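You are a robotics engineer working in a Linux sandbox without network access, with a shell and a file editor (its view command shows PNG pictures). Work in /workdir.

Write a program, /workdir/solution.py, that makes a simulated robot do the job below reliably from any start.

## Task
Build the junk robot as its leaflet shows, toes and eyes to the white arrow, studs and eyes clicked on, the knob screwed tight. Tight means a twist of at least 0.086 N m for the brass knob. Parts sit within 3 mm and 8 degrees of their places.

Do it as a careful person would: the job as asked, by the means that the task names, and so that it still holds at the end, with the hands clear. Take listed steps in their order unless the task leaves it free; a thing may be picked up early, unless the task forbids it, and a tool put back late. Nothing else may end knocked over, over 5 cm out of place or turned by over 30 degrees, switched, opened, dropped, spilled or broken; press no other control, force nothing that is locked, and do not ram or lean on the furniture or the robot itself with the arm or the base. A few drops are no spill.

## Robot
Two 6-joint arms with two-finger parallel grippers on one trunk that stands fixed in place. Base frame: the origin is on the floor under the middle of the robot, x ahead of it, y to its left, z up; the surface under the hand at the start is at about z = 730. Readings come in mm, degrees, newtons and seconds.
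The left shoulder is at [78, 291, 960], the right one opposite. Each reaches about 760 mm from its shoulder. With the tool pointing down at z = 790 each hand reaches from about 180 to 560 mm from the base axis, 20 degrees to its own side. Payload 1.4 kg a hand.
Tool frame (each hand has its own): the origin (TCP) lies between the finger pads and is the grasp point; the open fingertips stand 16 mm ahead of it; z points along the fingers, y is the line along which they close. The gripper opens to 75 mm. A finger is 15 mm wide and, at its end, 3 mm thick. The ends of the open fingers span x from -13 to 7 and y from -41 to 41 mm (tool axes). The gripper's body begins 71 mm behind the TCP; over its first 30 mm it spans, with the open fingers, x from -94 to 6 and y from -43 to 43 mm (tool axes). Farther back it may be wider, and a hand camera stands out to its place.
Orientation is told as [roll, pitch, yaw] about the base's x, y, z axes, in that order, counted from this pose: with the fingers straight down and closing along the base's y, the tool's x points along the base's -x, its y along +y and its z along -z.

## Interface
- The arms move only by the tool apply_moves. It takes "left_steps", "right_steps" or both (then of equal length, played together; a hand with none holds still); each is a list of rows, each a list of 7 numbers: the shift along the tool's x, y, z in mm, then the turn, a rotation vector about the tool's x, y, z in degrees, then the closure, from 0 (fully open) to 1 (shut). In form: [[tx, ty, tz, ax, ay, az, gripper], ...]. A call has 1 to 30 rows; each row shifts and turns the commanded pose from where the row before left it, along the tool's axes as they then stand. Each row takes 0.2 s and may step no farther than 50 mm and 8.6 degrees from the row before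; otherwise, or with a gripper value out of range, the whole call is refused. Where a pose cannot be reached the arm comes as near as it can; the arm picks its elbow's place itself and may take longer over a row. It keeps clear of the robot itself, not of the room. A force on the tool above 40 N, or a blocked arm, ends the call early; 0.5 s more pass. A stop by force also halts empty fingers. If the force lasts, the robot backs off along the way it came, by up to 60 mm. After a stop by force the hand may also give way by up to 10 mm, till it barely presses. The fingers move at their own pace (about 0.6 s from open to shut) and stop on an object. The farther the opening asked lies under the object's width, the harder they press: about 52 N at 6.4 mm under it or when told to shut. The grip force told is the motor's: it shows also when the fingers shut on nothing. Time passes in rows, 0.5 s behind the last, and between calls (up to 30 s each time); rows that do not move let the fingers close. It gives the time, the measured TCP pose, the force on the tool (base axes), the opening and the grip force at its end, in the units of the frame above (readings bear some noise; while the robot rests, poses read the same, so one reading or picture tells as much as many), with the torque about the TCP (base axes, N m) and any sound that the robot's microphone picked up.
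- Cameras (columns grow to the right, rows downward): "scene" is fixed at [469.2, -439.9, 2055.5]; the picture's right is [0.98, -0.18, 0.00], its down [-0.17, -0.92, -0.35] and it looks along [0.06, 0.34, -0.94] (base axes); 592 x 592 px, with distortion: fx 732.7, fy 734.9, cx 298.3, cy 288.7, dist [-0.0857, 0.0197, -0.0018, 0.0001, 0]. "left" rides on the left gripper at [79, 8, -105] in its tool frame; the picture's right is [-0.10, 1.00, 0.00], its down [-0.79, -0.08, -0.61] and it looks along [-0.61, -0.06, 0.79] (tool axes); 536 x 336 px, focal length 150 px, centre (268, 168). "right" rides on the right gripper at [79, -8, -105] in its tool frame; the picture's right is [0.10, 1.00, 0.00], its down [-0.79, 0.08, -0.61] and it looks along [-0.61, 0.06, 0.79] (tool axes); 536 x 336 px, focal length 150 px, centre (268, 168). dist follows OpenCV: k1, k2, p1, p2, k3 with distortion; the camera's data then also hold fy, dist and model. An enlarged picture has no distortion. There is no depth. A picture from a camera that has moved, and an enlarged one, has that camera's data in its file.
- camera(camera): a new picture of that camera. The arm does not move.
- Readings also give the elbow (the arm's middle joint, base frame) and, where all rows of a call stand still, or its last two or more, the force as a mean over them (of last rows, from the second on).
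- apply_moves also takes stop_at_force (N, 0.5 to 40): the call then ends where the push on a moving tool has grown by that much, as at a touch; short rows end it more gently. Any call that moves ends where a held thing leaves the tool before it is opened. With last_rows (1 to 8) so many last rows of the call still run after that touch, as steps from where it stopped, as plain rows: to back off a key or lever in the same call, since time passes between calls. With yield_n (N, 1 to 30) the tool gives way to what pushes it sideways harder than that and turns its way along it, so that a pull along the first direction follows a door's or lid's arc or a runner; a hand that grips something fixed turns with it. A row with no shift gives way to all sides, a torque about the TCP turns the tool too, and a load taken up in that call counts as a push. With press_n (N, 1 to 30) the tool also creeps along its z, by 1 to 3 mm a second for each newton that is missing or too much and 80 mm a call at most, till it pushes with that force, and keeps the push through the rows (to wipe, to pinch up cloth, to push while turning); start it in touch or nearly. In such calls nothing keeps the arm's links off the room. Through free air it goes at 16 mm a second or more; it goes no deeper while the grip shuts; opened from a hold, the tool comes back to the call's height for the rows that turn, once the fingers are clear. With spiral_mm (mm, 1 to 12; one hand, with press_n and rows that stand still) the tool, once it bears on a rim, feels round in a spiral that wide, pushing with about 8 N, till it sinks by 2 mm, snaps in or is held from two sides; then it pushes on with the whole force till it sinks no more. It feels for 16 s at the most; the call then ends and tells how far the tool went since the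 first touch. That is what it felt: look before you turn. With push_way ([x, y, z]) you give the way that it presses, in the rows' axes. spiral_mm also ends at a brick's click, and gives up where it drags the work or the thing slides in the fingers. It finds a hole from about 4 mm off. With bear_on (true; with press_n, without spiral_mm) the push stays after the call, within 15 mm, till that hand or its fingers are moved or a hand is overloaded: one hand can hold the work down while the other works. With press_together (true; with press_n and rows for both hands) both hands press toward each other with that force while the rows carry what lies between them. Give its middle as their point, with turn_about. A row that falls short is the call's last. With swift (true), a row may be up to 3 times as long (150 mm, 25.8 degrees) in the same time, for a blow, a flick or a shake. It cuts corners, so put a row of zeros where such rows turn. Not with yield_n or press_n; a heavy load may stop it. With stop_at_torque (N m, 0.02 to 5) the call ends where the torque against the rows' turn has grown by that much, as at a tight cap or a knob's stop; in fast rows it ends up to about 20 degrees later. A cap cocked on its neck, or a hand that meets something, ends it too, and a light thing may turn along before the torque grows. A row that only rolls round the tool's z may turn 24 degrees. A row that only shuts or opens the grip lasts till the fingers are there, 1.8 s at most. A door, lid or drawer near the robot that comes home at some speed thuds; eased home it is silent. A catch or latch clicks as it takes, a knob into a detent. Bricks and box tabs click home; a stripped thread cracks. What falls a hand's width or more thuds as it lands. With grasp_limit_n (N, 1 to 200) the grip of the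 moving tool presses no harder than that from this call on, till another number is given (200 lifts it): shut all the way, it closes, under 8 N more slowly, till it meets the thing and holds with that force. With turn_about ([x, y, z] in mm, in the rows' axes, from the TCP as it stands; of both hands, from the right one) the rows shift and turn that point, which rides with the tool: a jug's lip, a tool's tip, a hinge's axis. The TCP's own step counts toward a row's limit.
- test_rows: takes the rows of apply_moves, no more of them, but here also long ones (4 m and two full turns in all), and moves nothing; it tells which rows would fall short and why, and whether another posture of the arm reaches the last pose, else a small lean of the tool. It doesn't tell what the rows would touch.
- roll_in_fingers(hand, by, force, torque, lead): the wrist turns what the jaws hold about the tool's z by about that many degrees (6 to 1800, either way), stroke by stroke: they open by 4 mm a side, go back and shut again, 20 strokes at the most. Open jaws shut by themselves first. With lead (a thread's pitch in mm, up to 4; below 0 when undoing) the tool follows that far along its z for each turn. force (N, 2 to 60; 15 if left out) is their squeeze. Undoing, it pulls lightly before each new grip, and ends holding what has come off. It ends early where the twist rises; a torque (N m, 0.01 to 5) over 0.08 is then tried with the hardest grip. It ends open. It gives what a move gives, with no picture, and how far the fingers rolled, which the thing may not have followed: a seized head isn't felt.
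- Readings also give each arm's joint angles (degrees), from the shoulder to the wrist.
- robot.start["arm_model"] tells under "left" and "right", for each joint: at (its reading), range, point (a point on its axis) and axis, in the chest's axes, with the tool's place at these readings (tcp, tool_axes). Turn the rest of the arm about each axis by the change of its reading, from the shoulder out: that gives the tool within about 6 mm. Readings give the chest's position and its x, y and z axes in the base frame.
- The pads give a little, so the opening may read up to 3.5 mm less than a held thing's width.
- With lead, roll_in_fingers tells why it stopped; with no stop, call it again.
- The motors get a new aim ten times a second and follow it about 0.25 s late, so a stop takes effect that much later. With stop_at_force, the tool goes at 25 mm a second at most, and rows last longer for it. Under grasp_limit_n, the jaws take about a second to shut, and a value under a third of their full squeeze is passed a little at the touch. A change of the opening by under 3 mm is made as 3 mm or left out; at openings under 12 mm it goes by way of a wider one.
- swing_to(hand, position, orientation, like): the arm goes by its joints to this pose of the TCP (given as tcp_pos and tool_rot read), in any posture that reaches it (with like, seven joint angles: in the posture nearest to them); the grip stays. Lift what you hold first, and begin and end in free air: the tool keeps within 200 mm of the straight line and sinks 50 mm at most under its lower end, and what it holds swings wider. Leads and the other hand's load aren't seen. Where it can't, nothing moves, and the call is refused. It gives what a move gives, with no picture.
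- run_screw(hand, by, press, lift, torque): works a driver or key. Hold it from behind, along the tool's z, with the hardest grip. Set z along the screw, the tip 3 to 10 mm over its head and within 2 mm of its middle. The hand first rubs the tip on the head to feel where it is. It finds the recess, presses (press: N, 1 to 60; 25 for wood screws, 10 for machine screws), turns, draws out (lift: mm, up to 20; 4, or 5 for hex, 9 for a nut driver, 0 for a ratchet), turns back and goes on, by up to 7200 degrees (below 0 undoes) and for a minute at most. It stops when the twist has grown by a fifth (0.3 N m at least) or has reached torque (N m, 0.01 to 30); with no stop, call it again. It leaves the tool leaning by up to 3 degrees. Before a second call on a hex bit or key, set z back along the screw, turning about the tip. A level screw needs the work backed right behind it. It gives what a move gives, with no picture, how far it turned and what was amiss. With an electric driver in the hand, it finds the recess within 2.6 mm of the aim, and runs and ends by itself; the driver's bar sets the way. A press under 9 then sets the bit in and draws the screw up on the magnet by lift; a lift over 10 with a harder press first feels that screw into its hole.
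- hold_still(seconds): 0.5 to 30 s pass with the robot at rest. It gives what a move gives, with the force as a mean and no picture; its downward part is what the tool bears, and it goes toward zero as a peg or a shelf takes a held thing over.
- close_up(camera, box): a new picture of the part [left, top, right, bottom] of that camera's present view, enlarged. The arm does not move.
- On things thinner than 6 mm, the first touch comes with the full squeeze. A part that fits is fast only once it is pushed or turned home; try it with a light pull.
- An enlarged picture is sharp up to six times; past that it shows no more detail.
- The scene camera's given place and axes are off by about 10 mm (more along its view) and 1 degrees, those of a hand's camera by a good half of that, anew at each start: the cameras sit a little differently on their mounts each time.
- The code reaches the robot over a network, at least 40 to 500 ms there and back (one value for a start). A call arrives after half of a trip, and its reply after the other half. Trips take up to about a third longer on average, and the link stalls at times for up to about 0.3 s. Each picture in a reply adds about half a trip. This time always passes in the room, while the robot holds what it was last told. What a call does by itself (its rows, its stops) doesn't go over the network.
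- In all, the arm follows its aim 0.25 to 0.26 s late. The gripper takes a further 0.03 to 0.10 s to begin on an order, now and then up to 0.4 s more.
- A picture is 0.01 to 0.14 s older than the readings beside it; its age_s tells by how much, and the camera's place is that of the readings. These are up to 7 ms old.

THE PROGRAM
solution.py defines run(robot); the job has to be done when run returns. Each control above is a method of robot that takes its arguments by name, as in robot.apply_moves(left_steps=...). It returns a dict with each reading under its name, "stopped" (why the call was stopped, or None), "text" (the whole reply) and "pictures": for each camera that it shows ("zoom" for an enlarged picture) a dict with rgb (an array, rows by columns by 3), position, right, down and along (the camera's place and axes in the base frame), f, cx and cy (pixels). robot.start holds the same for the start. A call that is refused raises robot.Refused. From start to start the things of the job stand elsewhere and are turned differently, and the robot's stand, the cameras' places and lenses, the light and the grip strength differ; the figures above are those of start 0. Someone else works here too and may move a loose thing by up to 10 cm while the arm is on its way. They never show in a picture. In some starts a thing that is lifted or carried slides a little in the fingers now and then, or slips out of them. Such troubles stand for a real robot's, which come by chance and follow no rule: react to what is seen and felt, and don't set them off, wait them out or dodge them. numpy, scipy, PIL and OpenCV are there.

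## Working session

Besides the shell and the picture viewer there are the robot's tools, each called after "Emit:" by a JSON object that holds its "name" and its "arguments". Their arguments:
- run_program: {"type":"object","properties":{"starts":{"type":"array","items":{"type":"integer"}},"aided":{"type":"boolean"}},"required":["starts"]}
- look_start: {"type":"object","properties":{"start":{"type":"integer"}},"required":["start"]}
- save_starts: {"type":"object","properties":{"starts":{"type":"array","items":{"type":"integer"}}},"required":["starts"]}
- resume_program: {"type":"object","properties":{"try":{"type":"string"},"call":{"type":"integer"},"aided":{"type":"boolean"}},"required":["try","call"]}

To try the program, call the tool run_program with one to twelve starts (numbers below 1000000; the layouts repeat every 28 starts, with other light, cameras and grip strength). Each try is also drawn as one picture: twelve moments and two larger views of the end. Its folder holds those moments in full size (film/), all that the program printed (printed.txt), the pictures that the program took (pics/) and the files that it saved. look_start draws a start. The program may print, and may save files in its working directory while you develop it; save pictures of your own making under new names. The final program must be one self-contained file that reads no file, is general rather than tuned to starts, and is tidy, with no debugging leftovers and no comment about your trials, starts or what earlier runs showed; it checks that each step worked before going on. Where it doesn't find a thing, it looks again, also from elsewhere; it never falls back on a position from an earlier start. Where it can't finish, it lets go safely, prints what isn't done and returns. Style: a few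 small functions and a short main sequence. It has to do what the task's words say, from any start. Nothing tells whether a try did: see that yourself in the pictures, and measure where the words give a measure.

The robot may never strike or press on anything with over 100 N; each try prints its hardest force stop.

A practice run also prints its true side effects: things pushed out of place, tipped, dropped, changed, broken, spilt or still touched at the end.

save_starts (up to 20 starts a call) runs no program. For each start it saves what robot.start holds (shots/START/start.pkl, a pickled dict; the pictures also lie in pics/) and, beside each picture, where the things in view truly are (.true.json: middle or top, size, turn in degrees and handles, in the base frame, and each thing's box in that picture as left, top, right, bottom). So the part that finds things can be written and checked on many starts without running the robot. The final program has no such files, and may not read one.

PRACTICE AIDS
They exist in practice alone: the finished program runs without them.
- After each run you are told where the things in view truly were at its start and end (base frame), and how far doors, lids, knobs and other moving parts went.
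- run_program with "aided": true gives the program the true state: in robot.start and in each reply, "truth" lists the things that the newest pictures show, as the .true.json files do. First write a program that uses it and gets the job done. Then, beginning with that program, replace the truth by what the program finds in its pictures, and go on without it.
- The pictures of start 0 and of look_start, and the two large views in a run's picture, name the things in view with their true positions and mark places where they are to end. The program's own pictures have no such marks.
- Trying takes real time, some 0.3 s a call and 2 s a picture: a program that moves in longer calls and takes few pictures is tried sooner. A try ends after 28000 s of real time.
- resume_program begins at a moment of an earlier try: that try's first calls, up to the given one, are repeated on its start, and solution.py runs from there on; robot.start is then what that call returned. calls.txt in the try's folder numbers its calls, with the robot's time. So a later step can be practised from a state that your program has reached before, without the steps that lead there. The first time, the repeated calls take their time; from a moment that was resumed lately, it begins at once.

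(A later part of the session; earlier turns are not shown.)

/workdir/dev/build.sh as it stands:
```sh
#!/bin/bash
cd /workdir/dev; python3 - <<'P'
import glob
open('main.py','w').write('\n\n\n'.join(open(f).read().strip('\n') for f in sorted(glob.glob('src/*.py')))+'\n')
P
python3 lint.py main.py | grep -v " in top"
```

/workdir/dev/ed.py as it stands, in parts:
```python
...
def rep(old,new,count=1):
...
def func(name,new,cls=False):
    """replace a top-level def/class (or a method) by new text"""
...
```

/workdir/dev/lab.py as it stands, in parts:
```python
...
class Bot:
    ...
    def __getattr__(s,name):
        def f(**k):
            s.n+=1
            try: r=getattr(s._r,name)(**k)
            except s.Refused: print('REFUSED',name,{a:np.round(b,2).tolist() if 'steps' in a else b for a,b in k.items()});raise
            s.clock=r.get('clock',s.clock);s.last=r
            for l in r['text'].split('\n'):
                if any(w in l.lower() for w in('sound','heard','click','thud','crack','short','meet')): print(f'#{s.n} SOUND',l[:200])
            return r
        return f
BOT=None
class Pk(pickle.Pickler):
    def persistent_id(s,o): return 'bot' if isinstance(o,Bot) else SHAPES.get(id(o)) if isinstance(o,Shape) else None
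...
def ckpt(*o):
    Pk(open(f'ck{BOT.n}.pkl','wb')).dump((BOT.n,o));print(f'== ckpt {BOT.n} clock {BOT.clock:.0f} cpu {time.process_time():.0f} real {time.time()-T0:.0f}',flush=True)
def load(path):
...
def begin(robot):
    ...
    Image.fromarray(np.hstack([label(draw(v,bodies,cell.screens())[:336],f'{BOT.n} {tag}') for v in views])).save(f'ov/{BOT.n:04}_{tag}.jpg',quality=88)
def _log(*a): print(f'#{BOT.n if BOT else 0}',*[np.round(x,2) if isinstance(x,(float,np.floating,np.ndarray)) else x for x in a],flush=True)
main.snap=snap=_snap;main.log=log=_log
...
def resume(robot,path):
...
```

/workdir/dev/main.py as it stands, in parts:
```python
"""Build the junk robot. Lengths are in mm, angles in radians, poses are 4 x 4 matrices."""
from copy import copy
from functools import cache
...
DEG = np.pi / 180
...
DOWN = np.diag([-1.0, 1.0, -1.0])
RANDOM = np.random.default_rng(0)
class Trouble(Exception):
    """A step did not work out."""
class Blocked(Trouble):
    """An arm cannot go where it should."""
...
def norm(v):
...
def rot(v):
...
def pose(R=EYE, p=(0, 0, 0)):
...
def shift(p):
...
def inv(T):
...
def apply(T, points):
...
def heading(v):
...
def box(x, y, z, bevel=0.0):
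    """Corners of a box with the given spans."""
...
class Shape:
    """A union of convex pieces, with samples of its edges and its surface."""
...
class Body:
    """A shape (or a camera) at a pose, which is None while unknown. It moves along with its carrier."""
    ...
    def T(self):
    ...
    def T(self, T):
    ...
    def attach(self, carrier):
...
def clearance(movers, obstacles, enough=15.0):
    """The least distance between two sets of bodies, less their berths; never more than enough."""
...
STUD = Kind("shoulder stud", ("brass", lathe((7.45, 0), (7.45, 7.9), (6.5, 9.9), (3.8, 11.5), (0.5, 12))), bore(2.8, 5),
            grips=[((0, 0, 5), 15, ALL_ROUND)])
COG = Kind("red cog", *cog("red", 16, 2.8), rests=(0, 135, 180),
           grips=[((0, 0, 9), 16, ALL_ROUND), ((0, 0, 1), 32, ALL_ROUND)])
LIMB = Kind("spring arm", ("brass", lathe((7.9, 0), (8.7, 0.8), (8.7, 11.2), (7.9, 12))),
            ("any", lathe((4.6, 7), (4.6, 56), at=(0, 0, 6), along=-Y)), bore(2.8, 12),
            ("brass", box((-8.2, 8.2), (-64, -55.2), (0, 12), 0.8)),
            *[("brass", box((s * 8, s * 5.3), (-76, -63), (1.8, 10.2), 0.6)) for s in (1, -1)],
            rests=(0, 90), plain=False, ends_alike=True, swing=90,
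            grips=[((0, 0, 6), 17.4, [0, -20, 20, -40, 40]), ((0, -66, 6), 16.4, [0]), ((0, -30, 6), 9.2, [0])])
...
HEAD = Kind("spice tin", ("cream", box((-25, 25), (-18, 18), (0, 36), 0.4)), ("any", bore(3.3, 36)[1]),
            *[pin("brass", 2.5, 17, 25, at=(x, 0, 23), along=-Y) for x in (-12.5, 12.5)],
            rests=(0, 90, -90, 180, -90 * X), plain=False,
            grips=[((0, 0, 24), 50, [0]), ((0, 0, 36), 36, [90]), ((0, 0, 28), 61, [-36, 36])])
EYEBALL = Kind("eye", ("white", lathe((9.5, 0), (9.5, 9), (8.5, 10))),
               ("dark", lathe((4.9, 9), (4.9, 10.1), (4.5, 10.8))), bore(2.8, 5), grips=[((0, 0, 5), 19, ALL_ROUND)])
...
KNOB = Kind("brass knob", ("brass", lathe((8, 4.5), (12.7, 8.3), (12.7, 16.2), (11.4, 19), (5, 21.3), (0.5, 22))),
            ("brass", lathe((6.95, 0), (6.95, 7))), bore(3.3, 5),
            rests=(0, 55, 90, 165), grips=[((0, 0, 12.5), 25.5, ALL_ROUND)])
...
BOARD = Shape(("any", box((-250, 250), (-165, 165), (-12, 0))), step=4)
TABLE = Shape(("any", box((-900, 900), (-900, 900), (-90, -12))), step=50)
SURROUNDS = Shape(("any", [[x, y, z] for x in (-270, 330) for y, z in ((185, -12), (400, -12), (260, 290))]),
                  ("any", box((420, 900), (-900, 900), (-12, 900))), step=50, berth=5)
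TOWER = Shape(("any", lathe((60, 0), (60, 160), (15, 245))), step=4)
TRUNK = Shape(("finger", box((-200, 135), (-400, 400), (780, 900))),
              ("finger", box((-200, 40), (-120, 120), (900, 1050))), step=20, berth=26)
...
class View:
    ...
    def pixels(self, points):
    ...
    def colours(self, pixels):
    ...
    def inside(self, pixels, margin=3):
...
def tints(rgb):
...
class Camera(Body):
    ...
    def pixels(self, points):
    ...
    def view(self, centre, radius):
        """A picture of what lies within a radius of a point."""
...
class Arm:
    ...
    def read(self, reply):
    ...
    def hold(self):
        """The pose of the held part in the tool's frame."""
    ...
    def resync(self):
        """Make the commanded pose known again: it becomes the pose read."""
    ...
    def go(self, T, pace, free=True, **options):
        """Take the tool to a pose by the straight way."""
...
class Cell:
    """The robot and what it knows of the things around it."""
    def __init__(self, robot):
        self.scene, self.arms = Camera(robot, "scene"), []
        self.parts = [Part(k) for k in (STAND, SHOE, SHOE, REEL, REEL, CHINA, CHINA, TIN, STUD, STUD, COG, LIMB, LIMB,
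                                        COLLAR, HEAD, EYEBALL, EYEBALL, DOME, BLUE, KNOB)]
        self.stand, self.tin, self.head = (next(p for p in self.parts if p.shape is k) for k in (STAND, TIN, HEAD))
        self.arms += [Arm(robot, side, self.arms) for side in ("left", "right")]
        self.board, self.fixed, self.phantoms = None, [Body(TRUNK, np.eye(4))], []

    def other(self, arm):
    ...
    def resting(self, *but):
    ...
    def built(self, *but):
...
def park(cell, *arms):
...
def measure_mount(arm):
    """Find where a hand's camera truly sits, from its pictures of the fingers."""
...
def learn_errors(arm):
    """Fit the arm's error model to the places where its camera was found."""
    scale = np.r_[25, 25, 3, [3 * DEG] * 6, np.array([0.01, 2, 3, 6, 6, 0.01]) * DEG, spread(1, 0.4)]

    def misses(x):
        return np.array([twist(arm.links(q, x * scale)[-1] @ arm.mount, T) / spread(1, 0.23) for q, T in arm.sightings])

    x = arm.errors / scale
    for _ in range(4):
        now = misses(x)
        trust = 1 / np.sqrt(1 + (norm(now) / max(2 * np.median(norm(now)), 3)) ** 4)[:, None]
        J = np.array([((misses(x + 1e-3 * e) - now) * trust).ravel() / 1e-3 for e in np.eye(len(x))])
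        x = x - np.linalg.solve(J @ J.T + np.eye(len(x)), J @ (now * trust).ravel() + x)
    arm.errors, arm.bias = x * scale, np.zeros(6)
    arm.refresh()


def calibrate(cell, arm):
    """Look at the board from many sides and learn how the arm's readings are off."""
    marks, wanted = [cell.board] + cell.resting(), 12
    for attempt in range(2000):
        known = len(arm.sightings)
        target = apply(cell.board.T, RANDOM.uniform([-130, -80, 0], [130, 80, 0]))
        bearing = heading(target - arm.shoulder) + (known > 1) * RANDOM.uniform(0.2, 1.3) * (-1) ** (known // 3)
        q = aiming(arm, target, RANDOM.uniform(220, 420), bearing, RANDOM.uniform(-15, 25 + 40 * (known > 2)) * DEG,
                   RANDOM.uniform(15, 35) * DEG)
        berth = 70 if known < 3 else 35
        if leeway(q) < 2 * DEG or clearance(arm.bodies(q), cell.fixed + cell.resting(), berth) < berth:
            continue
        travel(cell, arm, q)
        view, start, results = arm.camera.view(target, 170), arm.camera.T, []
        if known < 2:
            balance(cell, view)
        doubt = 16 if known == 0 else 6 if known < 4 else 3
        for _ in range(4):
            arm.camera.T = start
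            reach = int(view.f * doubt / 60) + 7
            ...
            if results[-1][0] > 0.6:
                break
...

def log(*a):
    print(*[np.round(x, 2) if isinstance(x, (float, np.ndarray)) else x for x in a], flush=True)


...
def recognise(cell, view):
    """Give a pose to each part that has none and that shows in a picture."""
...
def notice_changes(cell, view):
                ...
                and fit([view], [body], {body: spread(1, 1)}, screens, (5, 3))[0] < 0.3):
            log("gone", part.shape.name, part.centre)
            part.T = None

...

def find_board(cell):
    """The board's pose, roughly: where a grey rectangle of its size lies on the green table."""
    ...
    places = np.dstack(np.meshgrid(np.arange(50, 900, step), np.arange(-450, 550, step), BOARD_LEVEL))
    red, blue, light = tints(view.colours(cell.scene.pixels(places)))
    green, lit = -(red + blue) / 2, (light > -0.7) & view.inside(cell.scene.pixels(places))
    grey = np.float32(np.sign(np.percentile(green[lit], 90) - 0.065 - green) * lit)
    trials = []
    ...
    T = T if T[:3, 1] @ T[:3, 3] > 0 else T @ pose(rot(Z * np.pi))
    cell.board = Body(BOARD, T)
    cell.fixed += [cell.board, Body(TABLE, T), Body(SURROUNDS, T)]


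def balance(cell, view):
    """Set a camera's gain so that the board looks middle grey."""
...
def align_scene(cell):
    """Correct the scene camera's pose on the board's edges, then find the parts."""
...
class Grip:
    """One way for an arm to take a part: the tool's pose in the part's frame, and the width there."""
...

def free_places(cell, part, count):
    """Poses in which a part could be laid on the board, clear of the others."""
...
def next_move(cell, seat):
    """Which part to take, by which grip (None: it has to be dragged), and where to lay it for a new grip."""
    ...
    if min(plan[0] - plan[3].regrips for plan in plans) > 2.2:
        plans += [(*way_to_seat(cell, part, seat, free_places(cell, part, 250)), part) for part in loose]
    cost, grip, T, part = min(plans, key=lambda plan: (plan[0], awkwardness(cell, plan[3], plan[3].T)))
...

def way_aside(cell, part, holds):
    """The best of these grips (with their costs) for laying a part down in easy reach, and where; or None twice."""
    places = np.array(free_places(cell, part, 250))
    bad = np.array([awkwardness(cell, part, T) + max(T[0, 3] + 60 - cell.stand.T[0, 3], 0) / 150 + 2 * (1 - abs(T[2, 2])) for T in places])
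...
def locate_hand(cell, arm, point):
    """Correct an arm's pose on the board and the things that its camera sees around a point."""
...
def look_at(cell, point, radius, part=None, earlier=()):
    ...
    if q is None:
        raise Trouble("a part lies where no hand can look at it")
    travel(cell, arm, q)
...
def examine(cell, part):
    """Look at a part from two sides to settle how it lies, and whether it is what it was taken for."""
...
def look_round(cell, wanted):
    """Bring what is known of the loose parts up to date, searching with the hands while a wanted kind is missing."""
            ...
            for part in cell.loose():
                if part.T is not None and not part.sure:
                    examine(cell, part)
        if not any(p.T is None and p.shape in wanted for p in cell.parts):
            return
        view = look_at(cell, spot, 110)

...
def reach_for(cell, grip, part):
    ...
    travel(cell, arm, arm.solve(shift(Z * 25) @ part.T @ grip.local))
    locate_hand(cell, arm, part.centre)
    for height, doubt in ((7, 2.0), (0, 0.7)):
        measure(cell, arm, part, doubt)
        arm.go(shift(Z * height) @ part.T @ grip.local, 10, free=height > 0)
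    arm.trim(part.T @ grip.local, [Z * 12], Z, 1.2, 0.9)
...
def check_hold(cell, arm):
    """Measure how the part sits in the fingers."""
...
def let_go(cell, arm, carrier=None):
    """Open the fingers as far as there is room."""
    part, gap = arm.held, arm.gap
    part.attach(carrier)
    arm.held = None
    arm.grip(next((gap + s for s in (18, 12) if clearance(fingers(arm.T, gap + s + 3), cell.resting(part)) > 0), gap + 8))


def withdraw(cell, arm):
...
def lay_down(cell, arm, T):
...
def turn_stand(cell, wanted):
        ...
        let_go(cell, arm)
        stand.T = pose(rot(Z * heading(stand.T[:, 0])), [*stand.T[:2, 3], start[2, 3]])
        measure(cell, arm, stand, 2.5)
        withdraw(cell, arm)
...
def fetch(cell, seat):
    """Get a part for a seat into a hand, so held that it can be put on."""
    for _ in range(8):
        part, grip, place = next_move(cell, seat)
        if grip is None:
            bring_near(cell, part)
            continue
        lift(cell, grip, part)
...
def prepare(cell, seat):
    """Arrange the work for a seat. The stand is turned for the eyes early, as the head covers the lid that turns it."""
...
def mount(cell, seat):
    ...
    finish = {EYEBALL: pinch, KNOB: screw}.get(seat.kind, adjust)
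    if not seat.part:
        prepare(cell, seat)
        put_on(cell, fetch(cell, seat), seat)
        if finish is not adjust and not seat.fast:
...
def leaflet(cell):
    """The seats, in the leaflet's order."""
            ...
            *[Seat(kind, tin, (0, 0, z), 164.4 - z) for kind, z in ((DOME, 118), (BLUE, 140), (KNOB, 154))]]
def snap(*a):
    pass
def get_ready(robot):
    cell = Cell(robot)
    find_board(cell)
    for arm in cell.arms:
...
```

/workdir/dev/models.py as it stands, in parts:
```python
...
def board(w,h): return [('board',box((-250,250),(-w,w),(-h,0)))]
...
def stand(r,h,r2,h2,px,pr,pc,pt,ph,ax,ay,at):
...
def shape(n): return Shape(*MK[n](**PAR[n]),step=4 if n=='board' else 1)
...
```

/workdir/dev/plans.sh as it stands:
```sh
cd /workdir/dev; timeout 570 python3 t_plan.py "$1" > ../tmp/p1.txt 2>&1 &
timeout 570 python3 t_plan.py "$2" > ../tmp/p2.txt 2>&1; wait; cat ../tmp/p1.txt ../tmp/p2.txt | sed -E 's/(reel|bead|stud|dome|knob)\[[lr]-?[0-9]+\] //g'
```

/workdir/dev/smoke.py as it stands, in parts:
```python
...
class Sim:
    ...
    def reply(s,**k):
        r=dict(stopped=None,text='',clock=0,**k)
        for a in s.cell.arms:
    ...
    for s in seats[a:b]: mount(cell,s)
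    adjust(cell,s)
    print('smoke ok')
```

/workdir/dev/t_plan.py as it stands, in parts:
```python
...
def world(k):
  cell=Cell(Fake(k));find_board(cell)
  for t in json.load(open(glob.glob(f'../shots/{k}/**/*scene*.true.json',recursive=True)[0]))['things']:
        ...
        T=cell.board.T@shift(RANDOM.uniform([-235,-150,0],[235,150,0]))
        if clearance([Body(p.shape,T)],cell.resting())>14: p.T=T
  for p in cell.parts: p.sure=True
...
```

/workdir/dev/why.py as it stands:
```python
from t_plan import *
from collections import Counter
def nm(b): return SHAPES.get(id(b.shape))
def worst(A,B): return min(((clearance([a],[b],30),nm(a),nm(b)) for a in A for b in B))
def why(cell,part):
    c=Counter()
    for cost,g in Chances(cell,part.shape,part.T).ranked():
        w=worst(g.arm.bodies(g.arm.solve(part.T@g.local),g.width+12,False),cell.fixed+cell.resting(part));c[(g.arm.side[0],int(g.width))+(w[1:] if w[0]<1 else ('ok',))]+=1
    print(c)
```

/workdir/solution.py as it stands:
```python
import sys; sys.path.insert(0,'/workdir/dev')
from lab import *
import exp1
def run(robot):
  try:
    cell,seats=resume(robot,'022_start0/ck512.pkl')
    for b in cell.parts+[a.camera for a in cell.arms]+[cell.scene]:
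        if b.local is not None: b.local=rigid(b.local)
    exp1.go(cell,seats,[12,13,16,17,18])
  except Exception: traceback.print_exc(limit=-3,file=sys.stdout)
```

View /workdir/tmp/m.png

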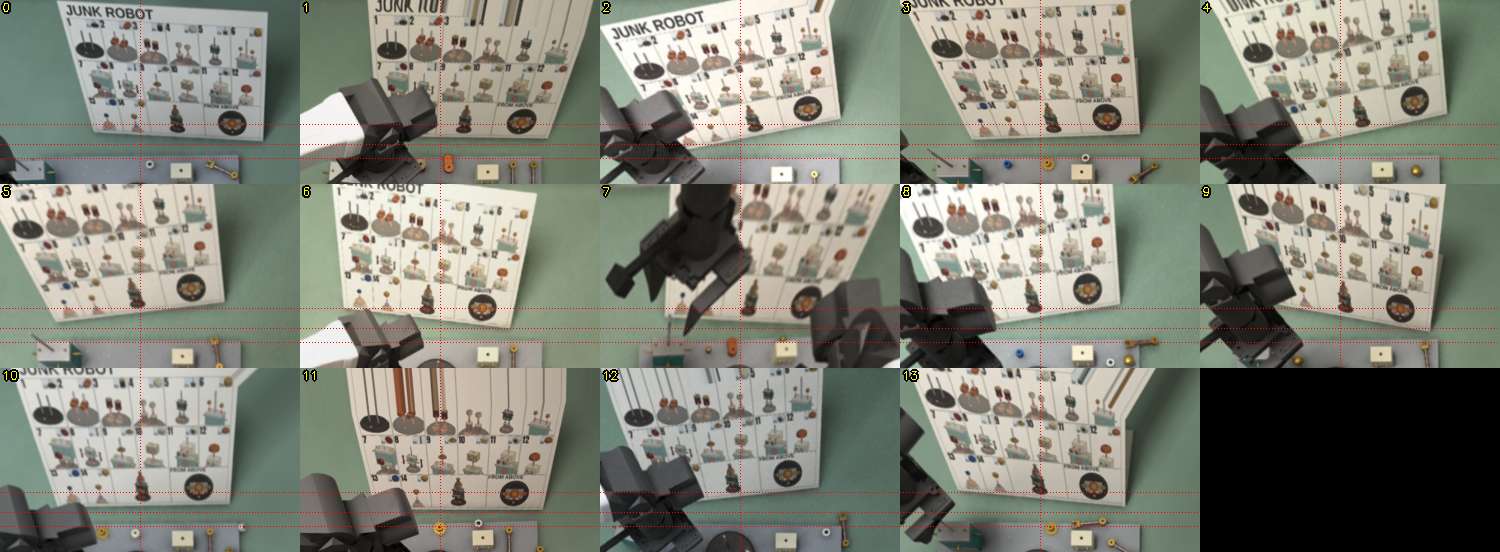

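```bash
cd /workdir/dev; cat > e_.py <<'E'
from ed import *
rep('''SURROUNDS = Shape(("any", [[x, y, z] for x in (-270, 330) for y, z in ((185, -12), (400, -12), (260, 290))]),
                  ("any", box((420, 900), (-900, 900), (-12, 900))), step=50, berth=5)
''','''WALL = Shape(("any", box((420, 900), (-900, 900), (-12, 900))), step=50, berth=5)
EASEL = Shape(("any", [[x, y, z] for x in (-235, 235) for y, z in ((0, 0), (200, 0), (76, 300))]), step=20, berth=5)
''')
rep('''    cell.board = Body(BOARD, T)
    cell.fixed += [cell.board, Body(TABLE, T), Body(SURROUNDS, T)]
''','''    cell.board, cell.easel = Body(BOARD, T), Body(EASEL, T @ shift([30, 185, -12]))
    cell.fixed += [cell.board, cell.easel, Body(TABLE, T), Body(WALL, T)]


def find_easel(cell, view):
    """Where the leaflet stands: along its foot the table's green ends."""
    def step(T):
        green = greenness(view.colours(view.pixels(apply(T, strips))))
        return np.minimum(green[:2].mean(0) - green[2:].mean(0), 0.1).sum()

    strips = np.dstack(np.meshgrid(np.arange(-210, 211, 10), [-7, -3, 3, 7], 0))
    cell.easel.T = max((cell.board.T @ pose(rot(Z * turn * DEG), (x, y, -12)) for turn in range(-16, 17)
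                        for x in range(-100, 160, 15) for y in range(195, 300, 3)), key=step)
''')
rep('''    red, blue, light = tints(view.colours(cell.scene.pixels(places)))
    green, lit = -(red + blue) / 2, (light > -0.7) & view.inside(cell.scene.pixels(places))
''','''    colours = view.colours(cell.scene.pixels(places))
    green, lit = greenness(colours), (tints(colours)[2] > -0.7) & view.inside(cell.scene.pixels(places))
''')
rep('''def find_board(cell):''','''def greenness(colours):
    red, blue, _ = tints(colours)
    return -(red + blue) / 2


def find_board(cell):''')
rep('''    balance(cell, view)
    recognise(cell, view)''','''    balance(cell, view)
    find_easel(cell, whole)
    recognise(cell, view)''')
rep("self.board, self.fixed, self.phantoms = None, [Body(TRUNK, np.eye(4))], []","self.board, self.easel, self.fixed, self.phantoms = None, None, [Body(TRUNK, np.eye(4))], []")
E
python3 e_.py; ./build.sh; sed -i 's/cell=Cell(Fake(k));find_board(cell)/cell=Cell(Fake(k));find_board(cell);v=View(cell.scene.data,cell.scene);v.pixels=cell.scene.pixels;find_easel(cell,v)/; s/if clearance(\[Body(p.shape,T)\],cell.resting())>14: p.T=T/if clearance([Body(p.shape,T)],cell.resting())>14 and T[0,3]>195: p.T=T/' t_plan.py; cat > t_.py <<'E'
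from t_plan import *
from scipy.optimize import least_squares
for k in range(14):
    t=time.time();c=world(k);L=inv(c.board.T)@c.easel.T;print(k,L[:2,3],round(heading(L[:,0])/DEG),end='; ')
    if k==0:
        f=lambda p:(c.scene.pixels(apply(c.easel.T@shift([p[3],p[4],0]),[[-p[0],p[1],p[2]],[p[0],p[1],p[2]],[-p[0],0,0],[p[0],0,0]]))-[(345,63),(548,198),(294,212),(462,326)]).ravel()
        r=least_squares(f,[210,70,290,0,0]);print(r.x,r.fun)
print(time.time()-t)
E
python3 t_.py;bash plans.sh "range(0,7)" "range(7,14)"
```

```text
0 [ 95. 219.] -3; [197.85 129.09 334.63  18.67 -22.72] [-0.5   0.58  1.94  0.54  1.93 -2.45 -3.64  0.96]
1 [110. 216.] 0; 2 [ 35. 222.] 11; 3 [ 35. 219.] 2; 4 [ 50. 228.] 12; 5 [  5. 240.] 7; 6 [-25. 225.] -7; 7 [ 20. 216.] -3; 8 [ 20. 231.] 9; 9 [ 35. 225.] -10; 10 [ 20. 216.] 1; 11 [ 65. 207.] 0; 12 [  5. 240.] 6; 13 [  5. 234.] -6; 1.5930063724517822
start 0: shoe[r30] shoe[l0][r38] tin[tin r53](arm r98)(arm r95)(arm r75)[l-30] cog[l30] arm[r38] arm<l-30>[r-30]1.6 cog<l30>[l38] tin[r45] eye[l45] eye[r45][l30] cpu 18
start 1: shoe[l23] shoe[l15w45][l-8] tin[tin r53][arm r45w16][l30] cog[l23] arm<l20>[l0][r30] arm<l-40>[r38w16][r30] cog<l30>[l23] tin[l30w36] eye[l30] eye[l38] cpu 11
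start 2: shoe[l23] shoe[r8][l-8] tin[eye l-8][tin r45](arm r121)[l23] cog[l23] arm<l20>[r30][r-23]1.7 arm<l-40>[r45]2.1 cog<l30>[l23] tin[l30w36] eye[l30] eye[l30] cpu 17
start 3: shoe[l23] shoe[r45] tin[tin l38w36](tud l125)(arm r116)(arm l28)[arm l53][l23] cog[l23] arm<l20>[l0][r38] arm<l-40>[r38]1.6 cog<l30>[l30] tin[l30w36] eye[l30] eye[l38] cpu 20
start 4: shoe[l8w45] shoe[l23w45]1.6 tin[arm l23][nob l8][l15] cog<l20>[r45] arm<l30>[l38]1.8 arm<l-40>[r45w16][l30] cog[l23] tin[l45] eye[r38] eye[l8][r45] cpu 14
start 5: shoe[l23] shoe[l0] tin[tin l30w36][arm r45][l23] cog<l-30>[l30] arm<l10>[r53] arm<l-40>[r23] cog<l20>[r38] tin[l30w36] eye[l30] eye[l23] cpu 9
start 6: shoe[l23] shoe[l38w45] tin[tin l45w61](arm l58)[eye l23](arm l107)(arm r125)(arm l21)[arm l53][l23] cog[l-15] arm<l-90>[r-15]1.8 arm[l38][l-15] cog<l60>[l30] tin[l30w36] eye[l38] eye[l45] cpu 23
start 7: shoe[l15w45] shoe[l0w45][l38] tin[tin r45][l23] cog[l23] arm<l20>[r45] arm<l-40>[r45][r23] cog<l30>[l23] tin[l30w36] eye[l30] eye[l45] cpu 11
start 8: shoe[r38] shoe[r0][l-8] bead[l-60]2.0 tin[eye l0][tin r53](arm r127)[arm l53][l23] cog[l23] arm<l20>[r30] arm<l-40>[r30]1.7 cog<l30>[l23] tin[l30w36] eye[l30] eye[l30] cpu 16
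start 9: shoe[r0][l23] shoe[r-38][l38] tin[tin l30w36][tud l8][nob l45][l23] cog[l23] arm<l20>[r45] arm<l-40>[r30]1.5 cog<l30>[l23] tin[l30w36] eye[l38] eye[l38] cpu 12
start 10: shoe[r30] shoe[l-38]1.5 tin[tin r45](arm r118)(arm r112)[l23] cog[l23] arm<l20>[r45w16][r-23] arm<l-40>[r45][r30] cog<l30>[l23] tin[l30w36] eye[l45] eye[l30] cpu 16
start 11: shoe[r23][l23] shoe[l-45w45][l38] tin[eye l45][l23] cog[l23] arm<l30>[r45][r-23] arm<l-50>[r38w16][r-23] cog<l30>[l23] tin[l23w36] eye[l30] eye[l30] cpu 15
start 12: shoe[l8w45] shoe[l8w45] tin[nob l23](arm r93)[l23] cog<r-20>[r38] arm[l53]1.7 arm<r60>[r45][l38] cog<r-60>[l23] tin[r45][l30] eye[r38] eye[r30] cpu 10
start 13: shoe[l23] shoe[l38] tin[tin l23w36][arm l38][arm l38][l15] cog[l23] arm<l-40>[l30] arm<l-30>[l30] cog[l23] tin[l23] eye[r38] eye[r38] cpu 7
```

```bash
cd /workdir/dev; cat > e_.py <<'E'
from ed import *
rep("from copy import copy","from contextlib import suppress\nfrom copy import copy")
func('free_places','''
def free_places(cell, part, rests=None):
    """Poses in which a part could be laid on the board, clear of the others."""
    kind, places, others = part.shape, [], cell.resting(part)
    rests = rests or ([EYE, DOWN] if kind.ends_alike else kind.rests if part.T[2, 2] < 0.5 else [EYE])
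    for _ in range(2500):
        R = rot(Z * RANDOM.uniform(0, 2 * np.pi)) @ rests[RANDOM.integers(len(rests))]
        spot = apply(cell.board.T, [*RANDOM.uniform(-1, 1, 2) * (BOARD.pieces[0].half[:2] - min(kind.radius, 45) - 8), 0])
        T = pose(R, spot - R @ kind.centre * [1, 1, 0] - Z * (kind.corners @ R[2]).min())
        if len(places) < 250 and norm((spot - cell.stand.centre)[:2]) > 110 and clearance([Body(kind, T)], others) > 14:
            places.append(T)
    return places
''')
rep("free_places(cell, part, 250)), part)","free_places(cell, part)), part)")
rep("def way_aside(cell, part, holds):","def way_aside(cell, part, holds, rests=None):")
rep("places = np.array(free_places(cell, part, 250))","places = np.array(free_places(cell, part, rests))")
rep('''    locate_hand(cell, arm, part.centre)
    check_hold(cell, arm)
    arm.go(shift(-Z)''','''    locate_hand(cell, arm, part.centre)
    with suppress(Trouble):
        check_hold(cell, arm)
    arm.go(shift(-Z)''')
rep('''            log("gone", part.shape.name, part.centre)
            part.T = None''','''            log("gone", part.shape.name, part.centre)
            part.T, cell.changed = None, True''')
rep('''        self.board, self.easel, self.fixed, self.phantoms = None, None, [Body(TRUNK, np.eye(4))], []''','''        self.board, self.easel, self.fixed = None, None, [Body(TRUNK, np.eye(4))]
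        self.phantoms, self.changed = [], False''')
rep('''                if part.T is not None and not part.sure:
                    examine(cell, part)
''','''                if part.T is not None and not part.sure:
                    with suppress(Blocked):
                        examine(cell, part)
        cell.changed = False
''')
rep('raise Trouble("a part lies where no hand can look at it")','raise Blocked("a part lies where no hand can look at it")')
rep('''    for _ in range(8):
        part, grip, place = next_move(cell, seat)
''','''    for _ in range(8):
        if cell.changed:
            look_round(cell, [seat.kind])
        part, grip, place = next_move(cell, seat)
''')
rep('''    for _ in range(4):
        if seat.fast:''','''    for _ in range(4):
        if seat.fast:''')
func('recover','''
def set_down(cell, arm):
    """Lay the held part on the board: as it should lie or, failing that, as it is held."""
    holds = [(0, Grip(arm, inv(arm.hold), arm.gap))]
    for rests in (None, [DOWN @ arm.hold[:3, :3]]):
        grip, place = way_aside(cell, arm.held, holds, rests)
        if grip:
            return lay_down(cell, arm, place)
    raise Trouble(f"no free place for the {arm.held.shape.name}")


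def free_hands(cell):
    """Let go safely of whatever the hands still hold."""
    for arm in cell.arms:
        if arm.opening == 0:
            arm.grip(0)
            if arm.held and arm.gap < 2:
                arm.held.carrier = arm.held.local = arm.held = None
            if arm.held is cell.stand:
                let_go(cell, arm)
            elif arm.held:
                set_down(cell, arm)
            else:
                arm.grip(arm.gap + 14)
''')
func('persist','')
rep('''    part.attach(carrier)
    arm.held = None
''','''    part.attach(carrier)
    arm.held = None
    if part is cell.stand:
        part.T = pose(rot(Z * heading(part.T[:, 0])), [*part.T[:2, 3], cell.board.T[2, 3]])
''')
rep('''        stand.T = pose(rot(Z * heading(stand.T[:, 0])), [*stand.T[:2, 3], start[2, 3]])
''','')
rep('''def snap(*a):
    pass
''','\n\n')
rep('''def log(*a):''','''def snap(*a):
    pass


def log(*a):''')
func('get_ready','''
def get_ready(cell):
    """Find the board, learn how the cameras and the arms are off, and find the parts."""
    find_board(cell)
    for arm in cell.arms:
        arm.resync()
        measure_mount(arm)
    persist(cell, park)
    align_scene(cell)
    for arm in cell.arms:
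        persist(cell, calibrate, arm)
    persist(cell, look_round, [part.shape for part in cell.parts])


def persist(cell, step, *arguments):
    """Try a step until it has worked."""
    for _ in range(8):
        try:
            free_hands(cell)
            return step(cell, *arguments)
        except Trouble as trouble:
            print(f"Trying again: {trouble}")
            cell.changed = True
    raise Trouble("too many mishaps")


def run(robot):
    cell = Cell(robot)
    seats = leaflet(cell)
    steps = seats + [seat for seat in seats if seat.kind in (COG, LIMB, HEAD)]
    try:
        get_ready(cell)
        while steps:
            persist(cell, mount, steps[0])
            steps.pop(0)
        print("The junk robot is built.")
    except Trouble as trouble:
        print(f"Giving up ({trouble}). Not done:", ", ".join(seat.kind.name for seat in seats if seat in steps))
    with suppress(Trouble):
        persist(cell, park)
''')
rep('''    if not seat.part:
        prepare(cell, seat)
''','''    if cell.changed:
        look_round(cell, [seat.kind])
    if not seat.part:
        prepare(cell, seat)
''')
rep('''    marks, wanted = [cell.board] + cell.resting(), 12
''','''    marks, wanted = [cell.board] + cell.resting(), 12
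    park(cell, cell.other(arm))
''')
E
python3 e_.py; ./build.sh
python3 - <<'E'
s=open('lab.py').read()
s=s.replace("print(f'#{s.n} SOUND',l[:200])","_log('SOUND',l[:200])")
s=s.replace("print('REFUSED',name,{a:np.round(b,2).tolist() if 'steps' in a else b for a,b in k.items()})","_log('REFUSED',name)")
s=s.replace("print(f'== ckpt {BOT.n} clock {BOT.clock:.0f} cpu {time.process_time():.0f} real {time.time()-T0:.0f}',flush=True)","_log(f'== ckpt clock {BOT.clock:.0f} cpu {time.process_time():.0f} real {time.time()-T0:.0f}')")
s=s.replace("else x for x in a],flush=True)","else x for x in a],flush=True,file=OUT)")
s=s.replace("BOT=None\n","BOT=None;OUT=None\n",1)
s+='''

def whole(robot,path=None,which=None):
    """the whole job with checkpoints; the long log goes to log.txt"""
    global OUT;import resource
    OUT=open('log.txt','w');notes=[]
    def say(*a): _log('!!',*a);notes.append(f'#{BOT.n} '+' '.join(map(str,a)).replace('Trying again: ','')[:70])
    main.print=say;done=0
    try:
        if path: cell,seats=resume(robot,path)
        else: cell=Cell(begin(robot));seats=leaflet(cell);get_ready(cell);ckpt(cell,seats)
        steps=[s for s in seats if not s.part or s.kind is KNOB]+[s for s in seats if s.kind in (COG,LIMB,HEAD)]
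        for s in steps if which is None else [seats[i] for i in which]:
            _log('==== seat',seats.index(s),s.kind.name)
            try: persist(cell,mount,s);done+=1
            except Trouble:
                say('GAVE UP',s.kind.name)
                if s.kind not in (STUD,COG,LIMB,EYEBALL) or seats[-1].part: break
            ckpt(cell,seats)
        persist(cell,park)
    except Exception: traceback.print_exc(file=OUT);OUT.flush();notes.append(traceback.format_exc(limit=-1)[-300:])
    print('; '.join(notes)[-900:]);print(f'done {done} cpu {time.process_time():.0f} real {time.time()-T0:.0f} MB {resource.getrusage(0).ru_maxrss//1024}')
'''
open('lab.py','w').write(s)
E
cat > sol_pipeline.py <<'E'
import sys; sys.path.insert(0,'/workdir/dev')
import lab
def run(robot): lab.whole(robot)
E
cp sol_pipeline.py ../solution.py; sed -i 's/^    adjust(cell,s)$/    import resource;print(resource.getrusage(0).ru_maxrss\/\/1024)/; s/r=dict(stopped=None,text=/r=dict(heard="snap"*(s.gap["left"]<60 or s.gap["right"]<60),stopped=None,text=/' smoke.py
(timeout 550 python3 smoke.py 0 6 12 > ../tmp/p1.txt 2>&1 &); timeout 550 python3 smoke.py 1 12 19 2>&1 | tail -5; sleep 45; tail -5 ../tmp/p1.txt; free -m
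```

```text
           ~~~~~~~^^
  File "/workdir/dev/smoke.py", line 10, in reply
    r=dict(heard="snap"*(s.gap["left"]<60 or s.gap["right"]<60),stopped=None,text='',clock=0,**k)
                 ~~~~~~^^~~~~~~~~~~~~~~~~~~~~~~~~~~~~~~~~~~~~~~
TypeError: can't multiply sequence by non-int of type 'numpy.bool'
           ~~~~~~~^^
  File "/workdir/dev/smoke.py", line 10, in reply
    r=dict(heard="snap"*(s.gap["left"]<60 or s.gap["right"]<60),stopped=None,text='',clock=0,**k)
                 ~~~~~~^^~~~~~~~~~~~~~~~~~~~~~~~~~~~~~~~~~~~~~~
TypeError: can't multiply sequence by non-int of type 'numpy.bool'
               total        used        free      shared  buff/cache   available
Mem:            3984         343        3570          13         300        3641
Swap:              0           0           0
```

```bash
cd /workdir/dev; sed -i 's/heard="snap"\*(s.gap\["left"\]<60 or s.gap\["right"\]<60)/heard="snap"*int(min(s.gap.values())<17)/' smoke.py
timeout 500 python3 smoke.py 0 6 12 > ../tmp/p1.txt 2>&1 & timeout 500 python3 smoke.py 1 12 19 2>&1 | tail -5; wait; tail -5 ../tmp/p1.txt
```

```text
    for s in seats[a:b]: mount(cell,s)
                         ~~~~~^^^^^^^^
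  File "/workdir/dev/main.py", line 2113, in mount
    raise Trouble(f"the {seat.kind.name} is not home")
main.Trouble: the eye is not home
#393   work [0.9 0.9] [-2.03 -0.08 -7.32] [-0.41 -0.11  2.02] [0 0 0]
#396   work [0.9 0.9] [ -0.     0.01 -23.  ] [0. 0. 0.] [0 0 0]
#404   seat 0.65 [0. 0. 0.] [ 0.  0. -0.]
289
smoke ok
```

```bash
cd /workdir/dev; timeout 500 python3 smoke.py 1 18 19 2>&1 | tail -5; cat ../solution.py
```

```text
#272   trim 0 [-0.  0. -0.]
#278   sees 0.9 0.97 [0. 0. 0. 0. 0. 0.]
#278   stroke 4 -122.35 0.0
225
smoke ok
import sys; sys.path.insert(0,'/workdir/dev')
import lab
def run(robot): lab.whole(robot)
```

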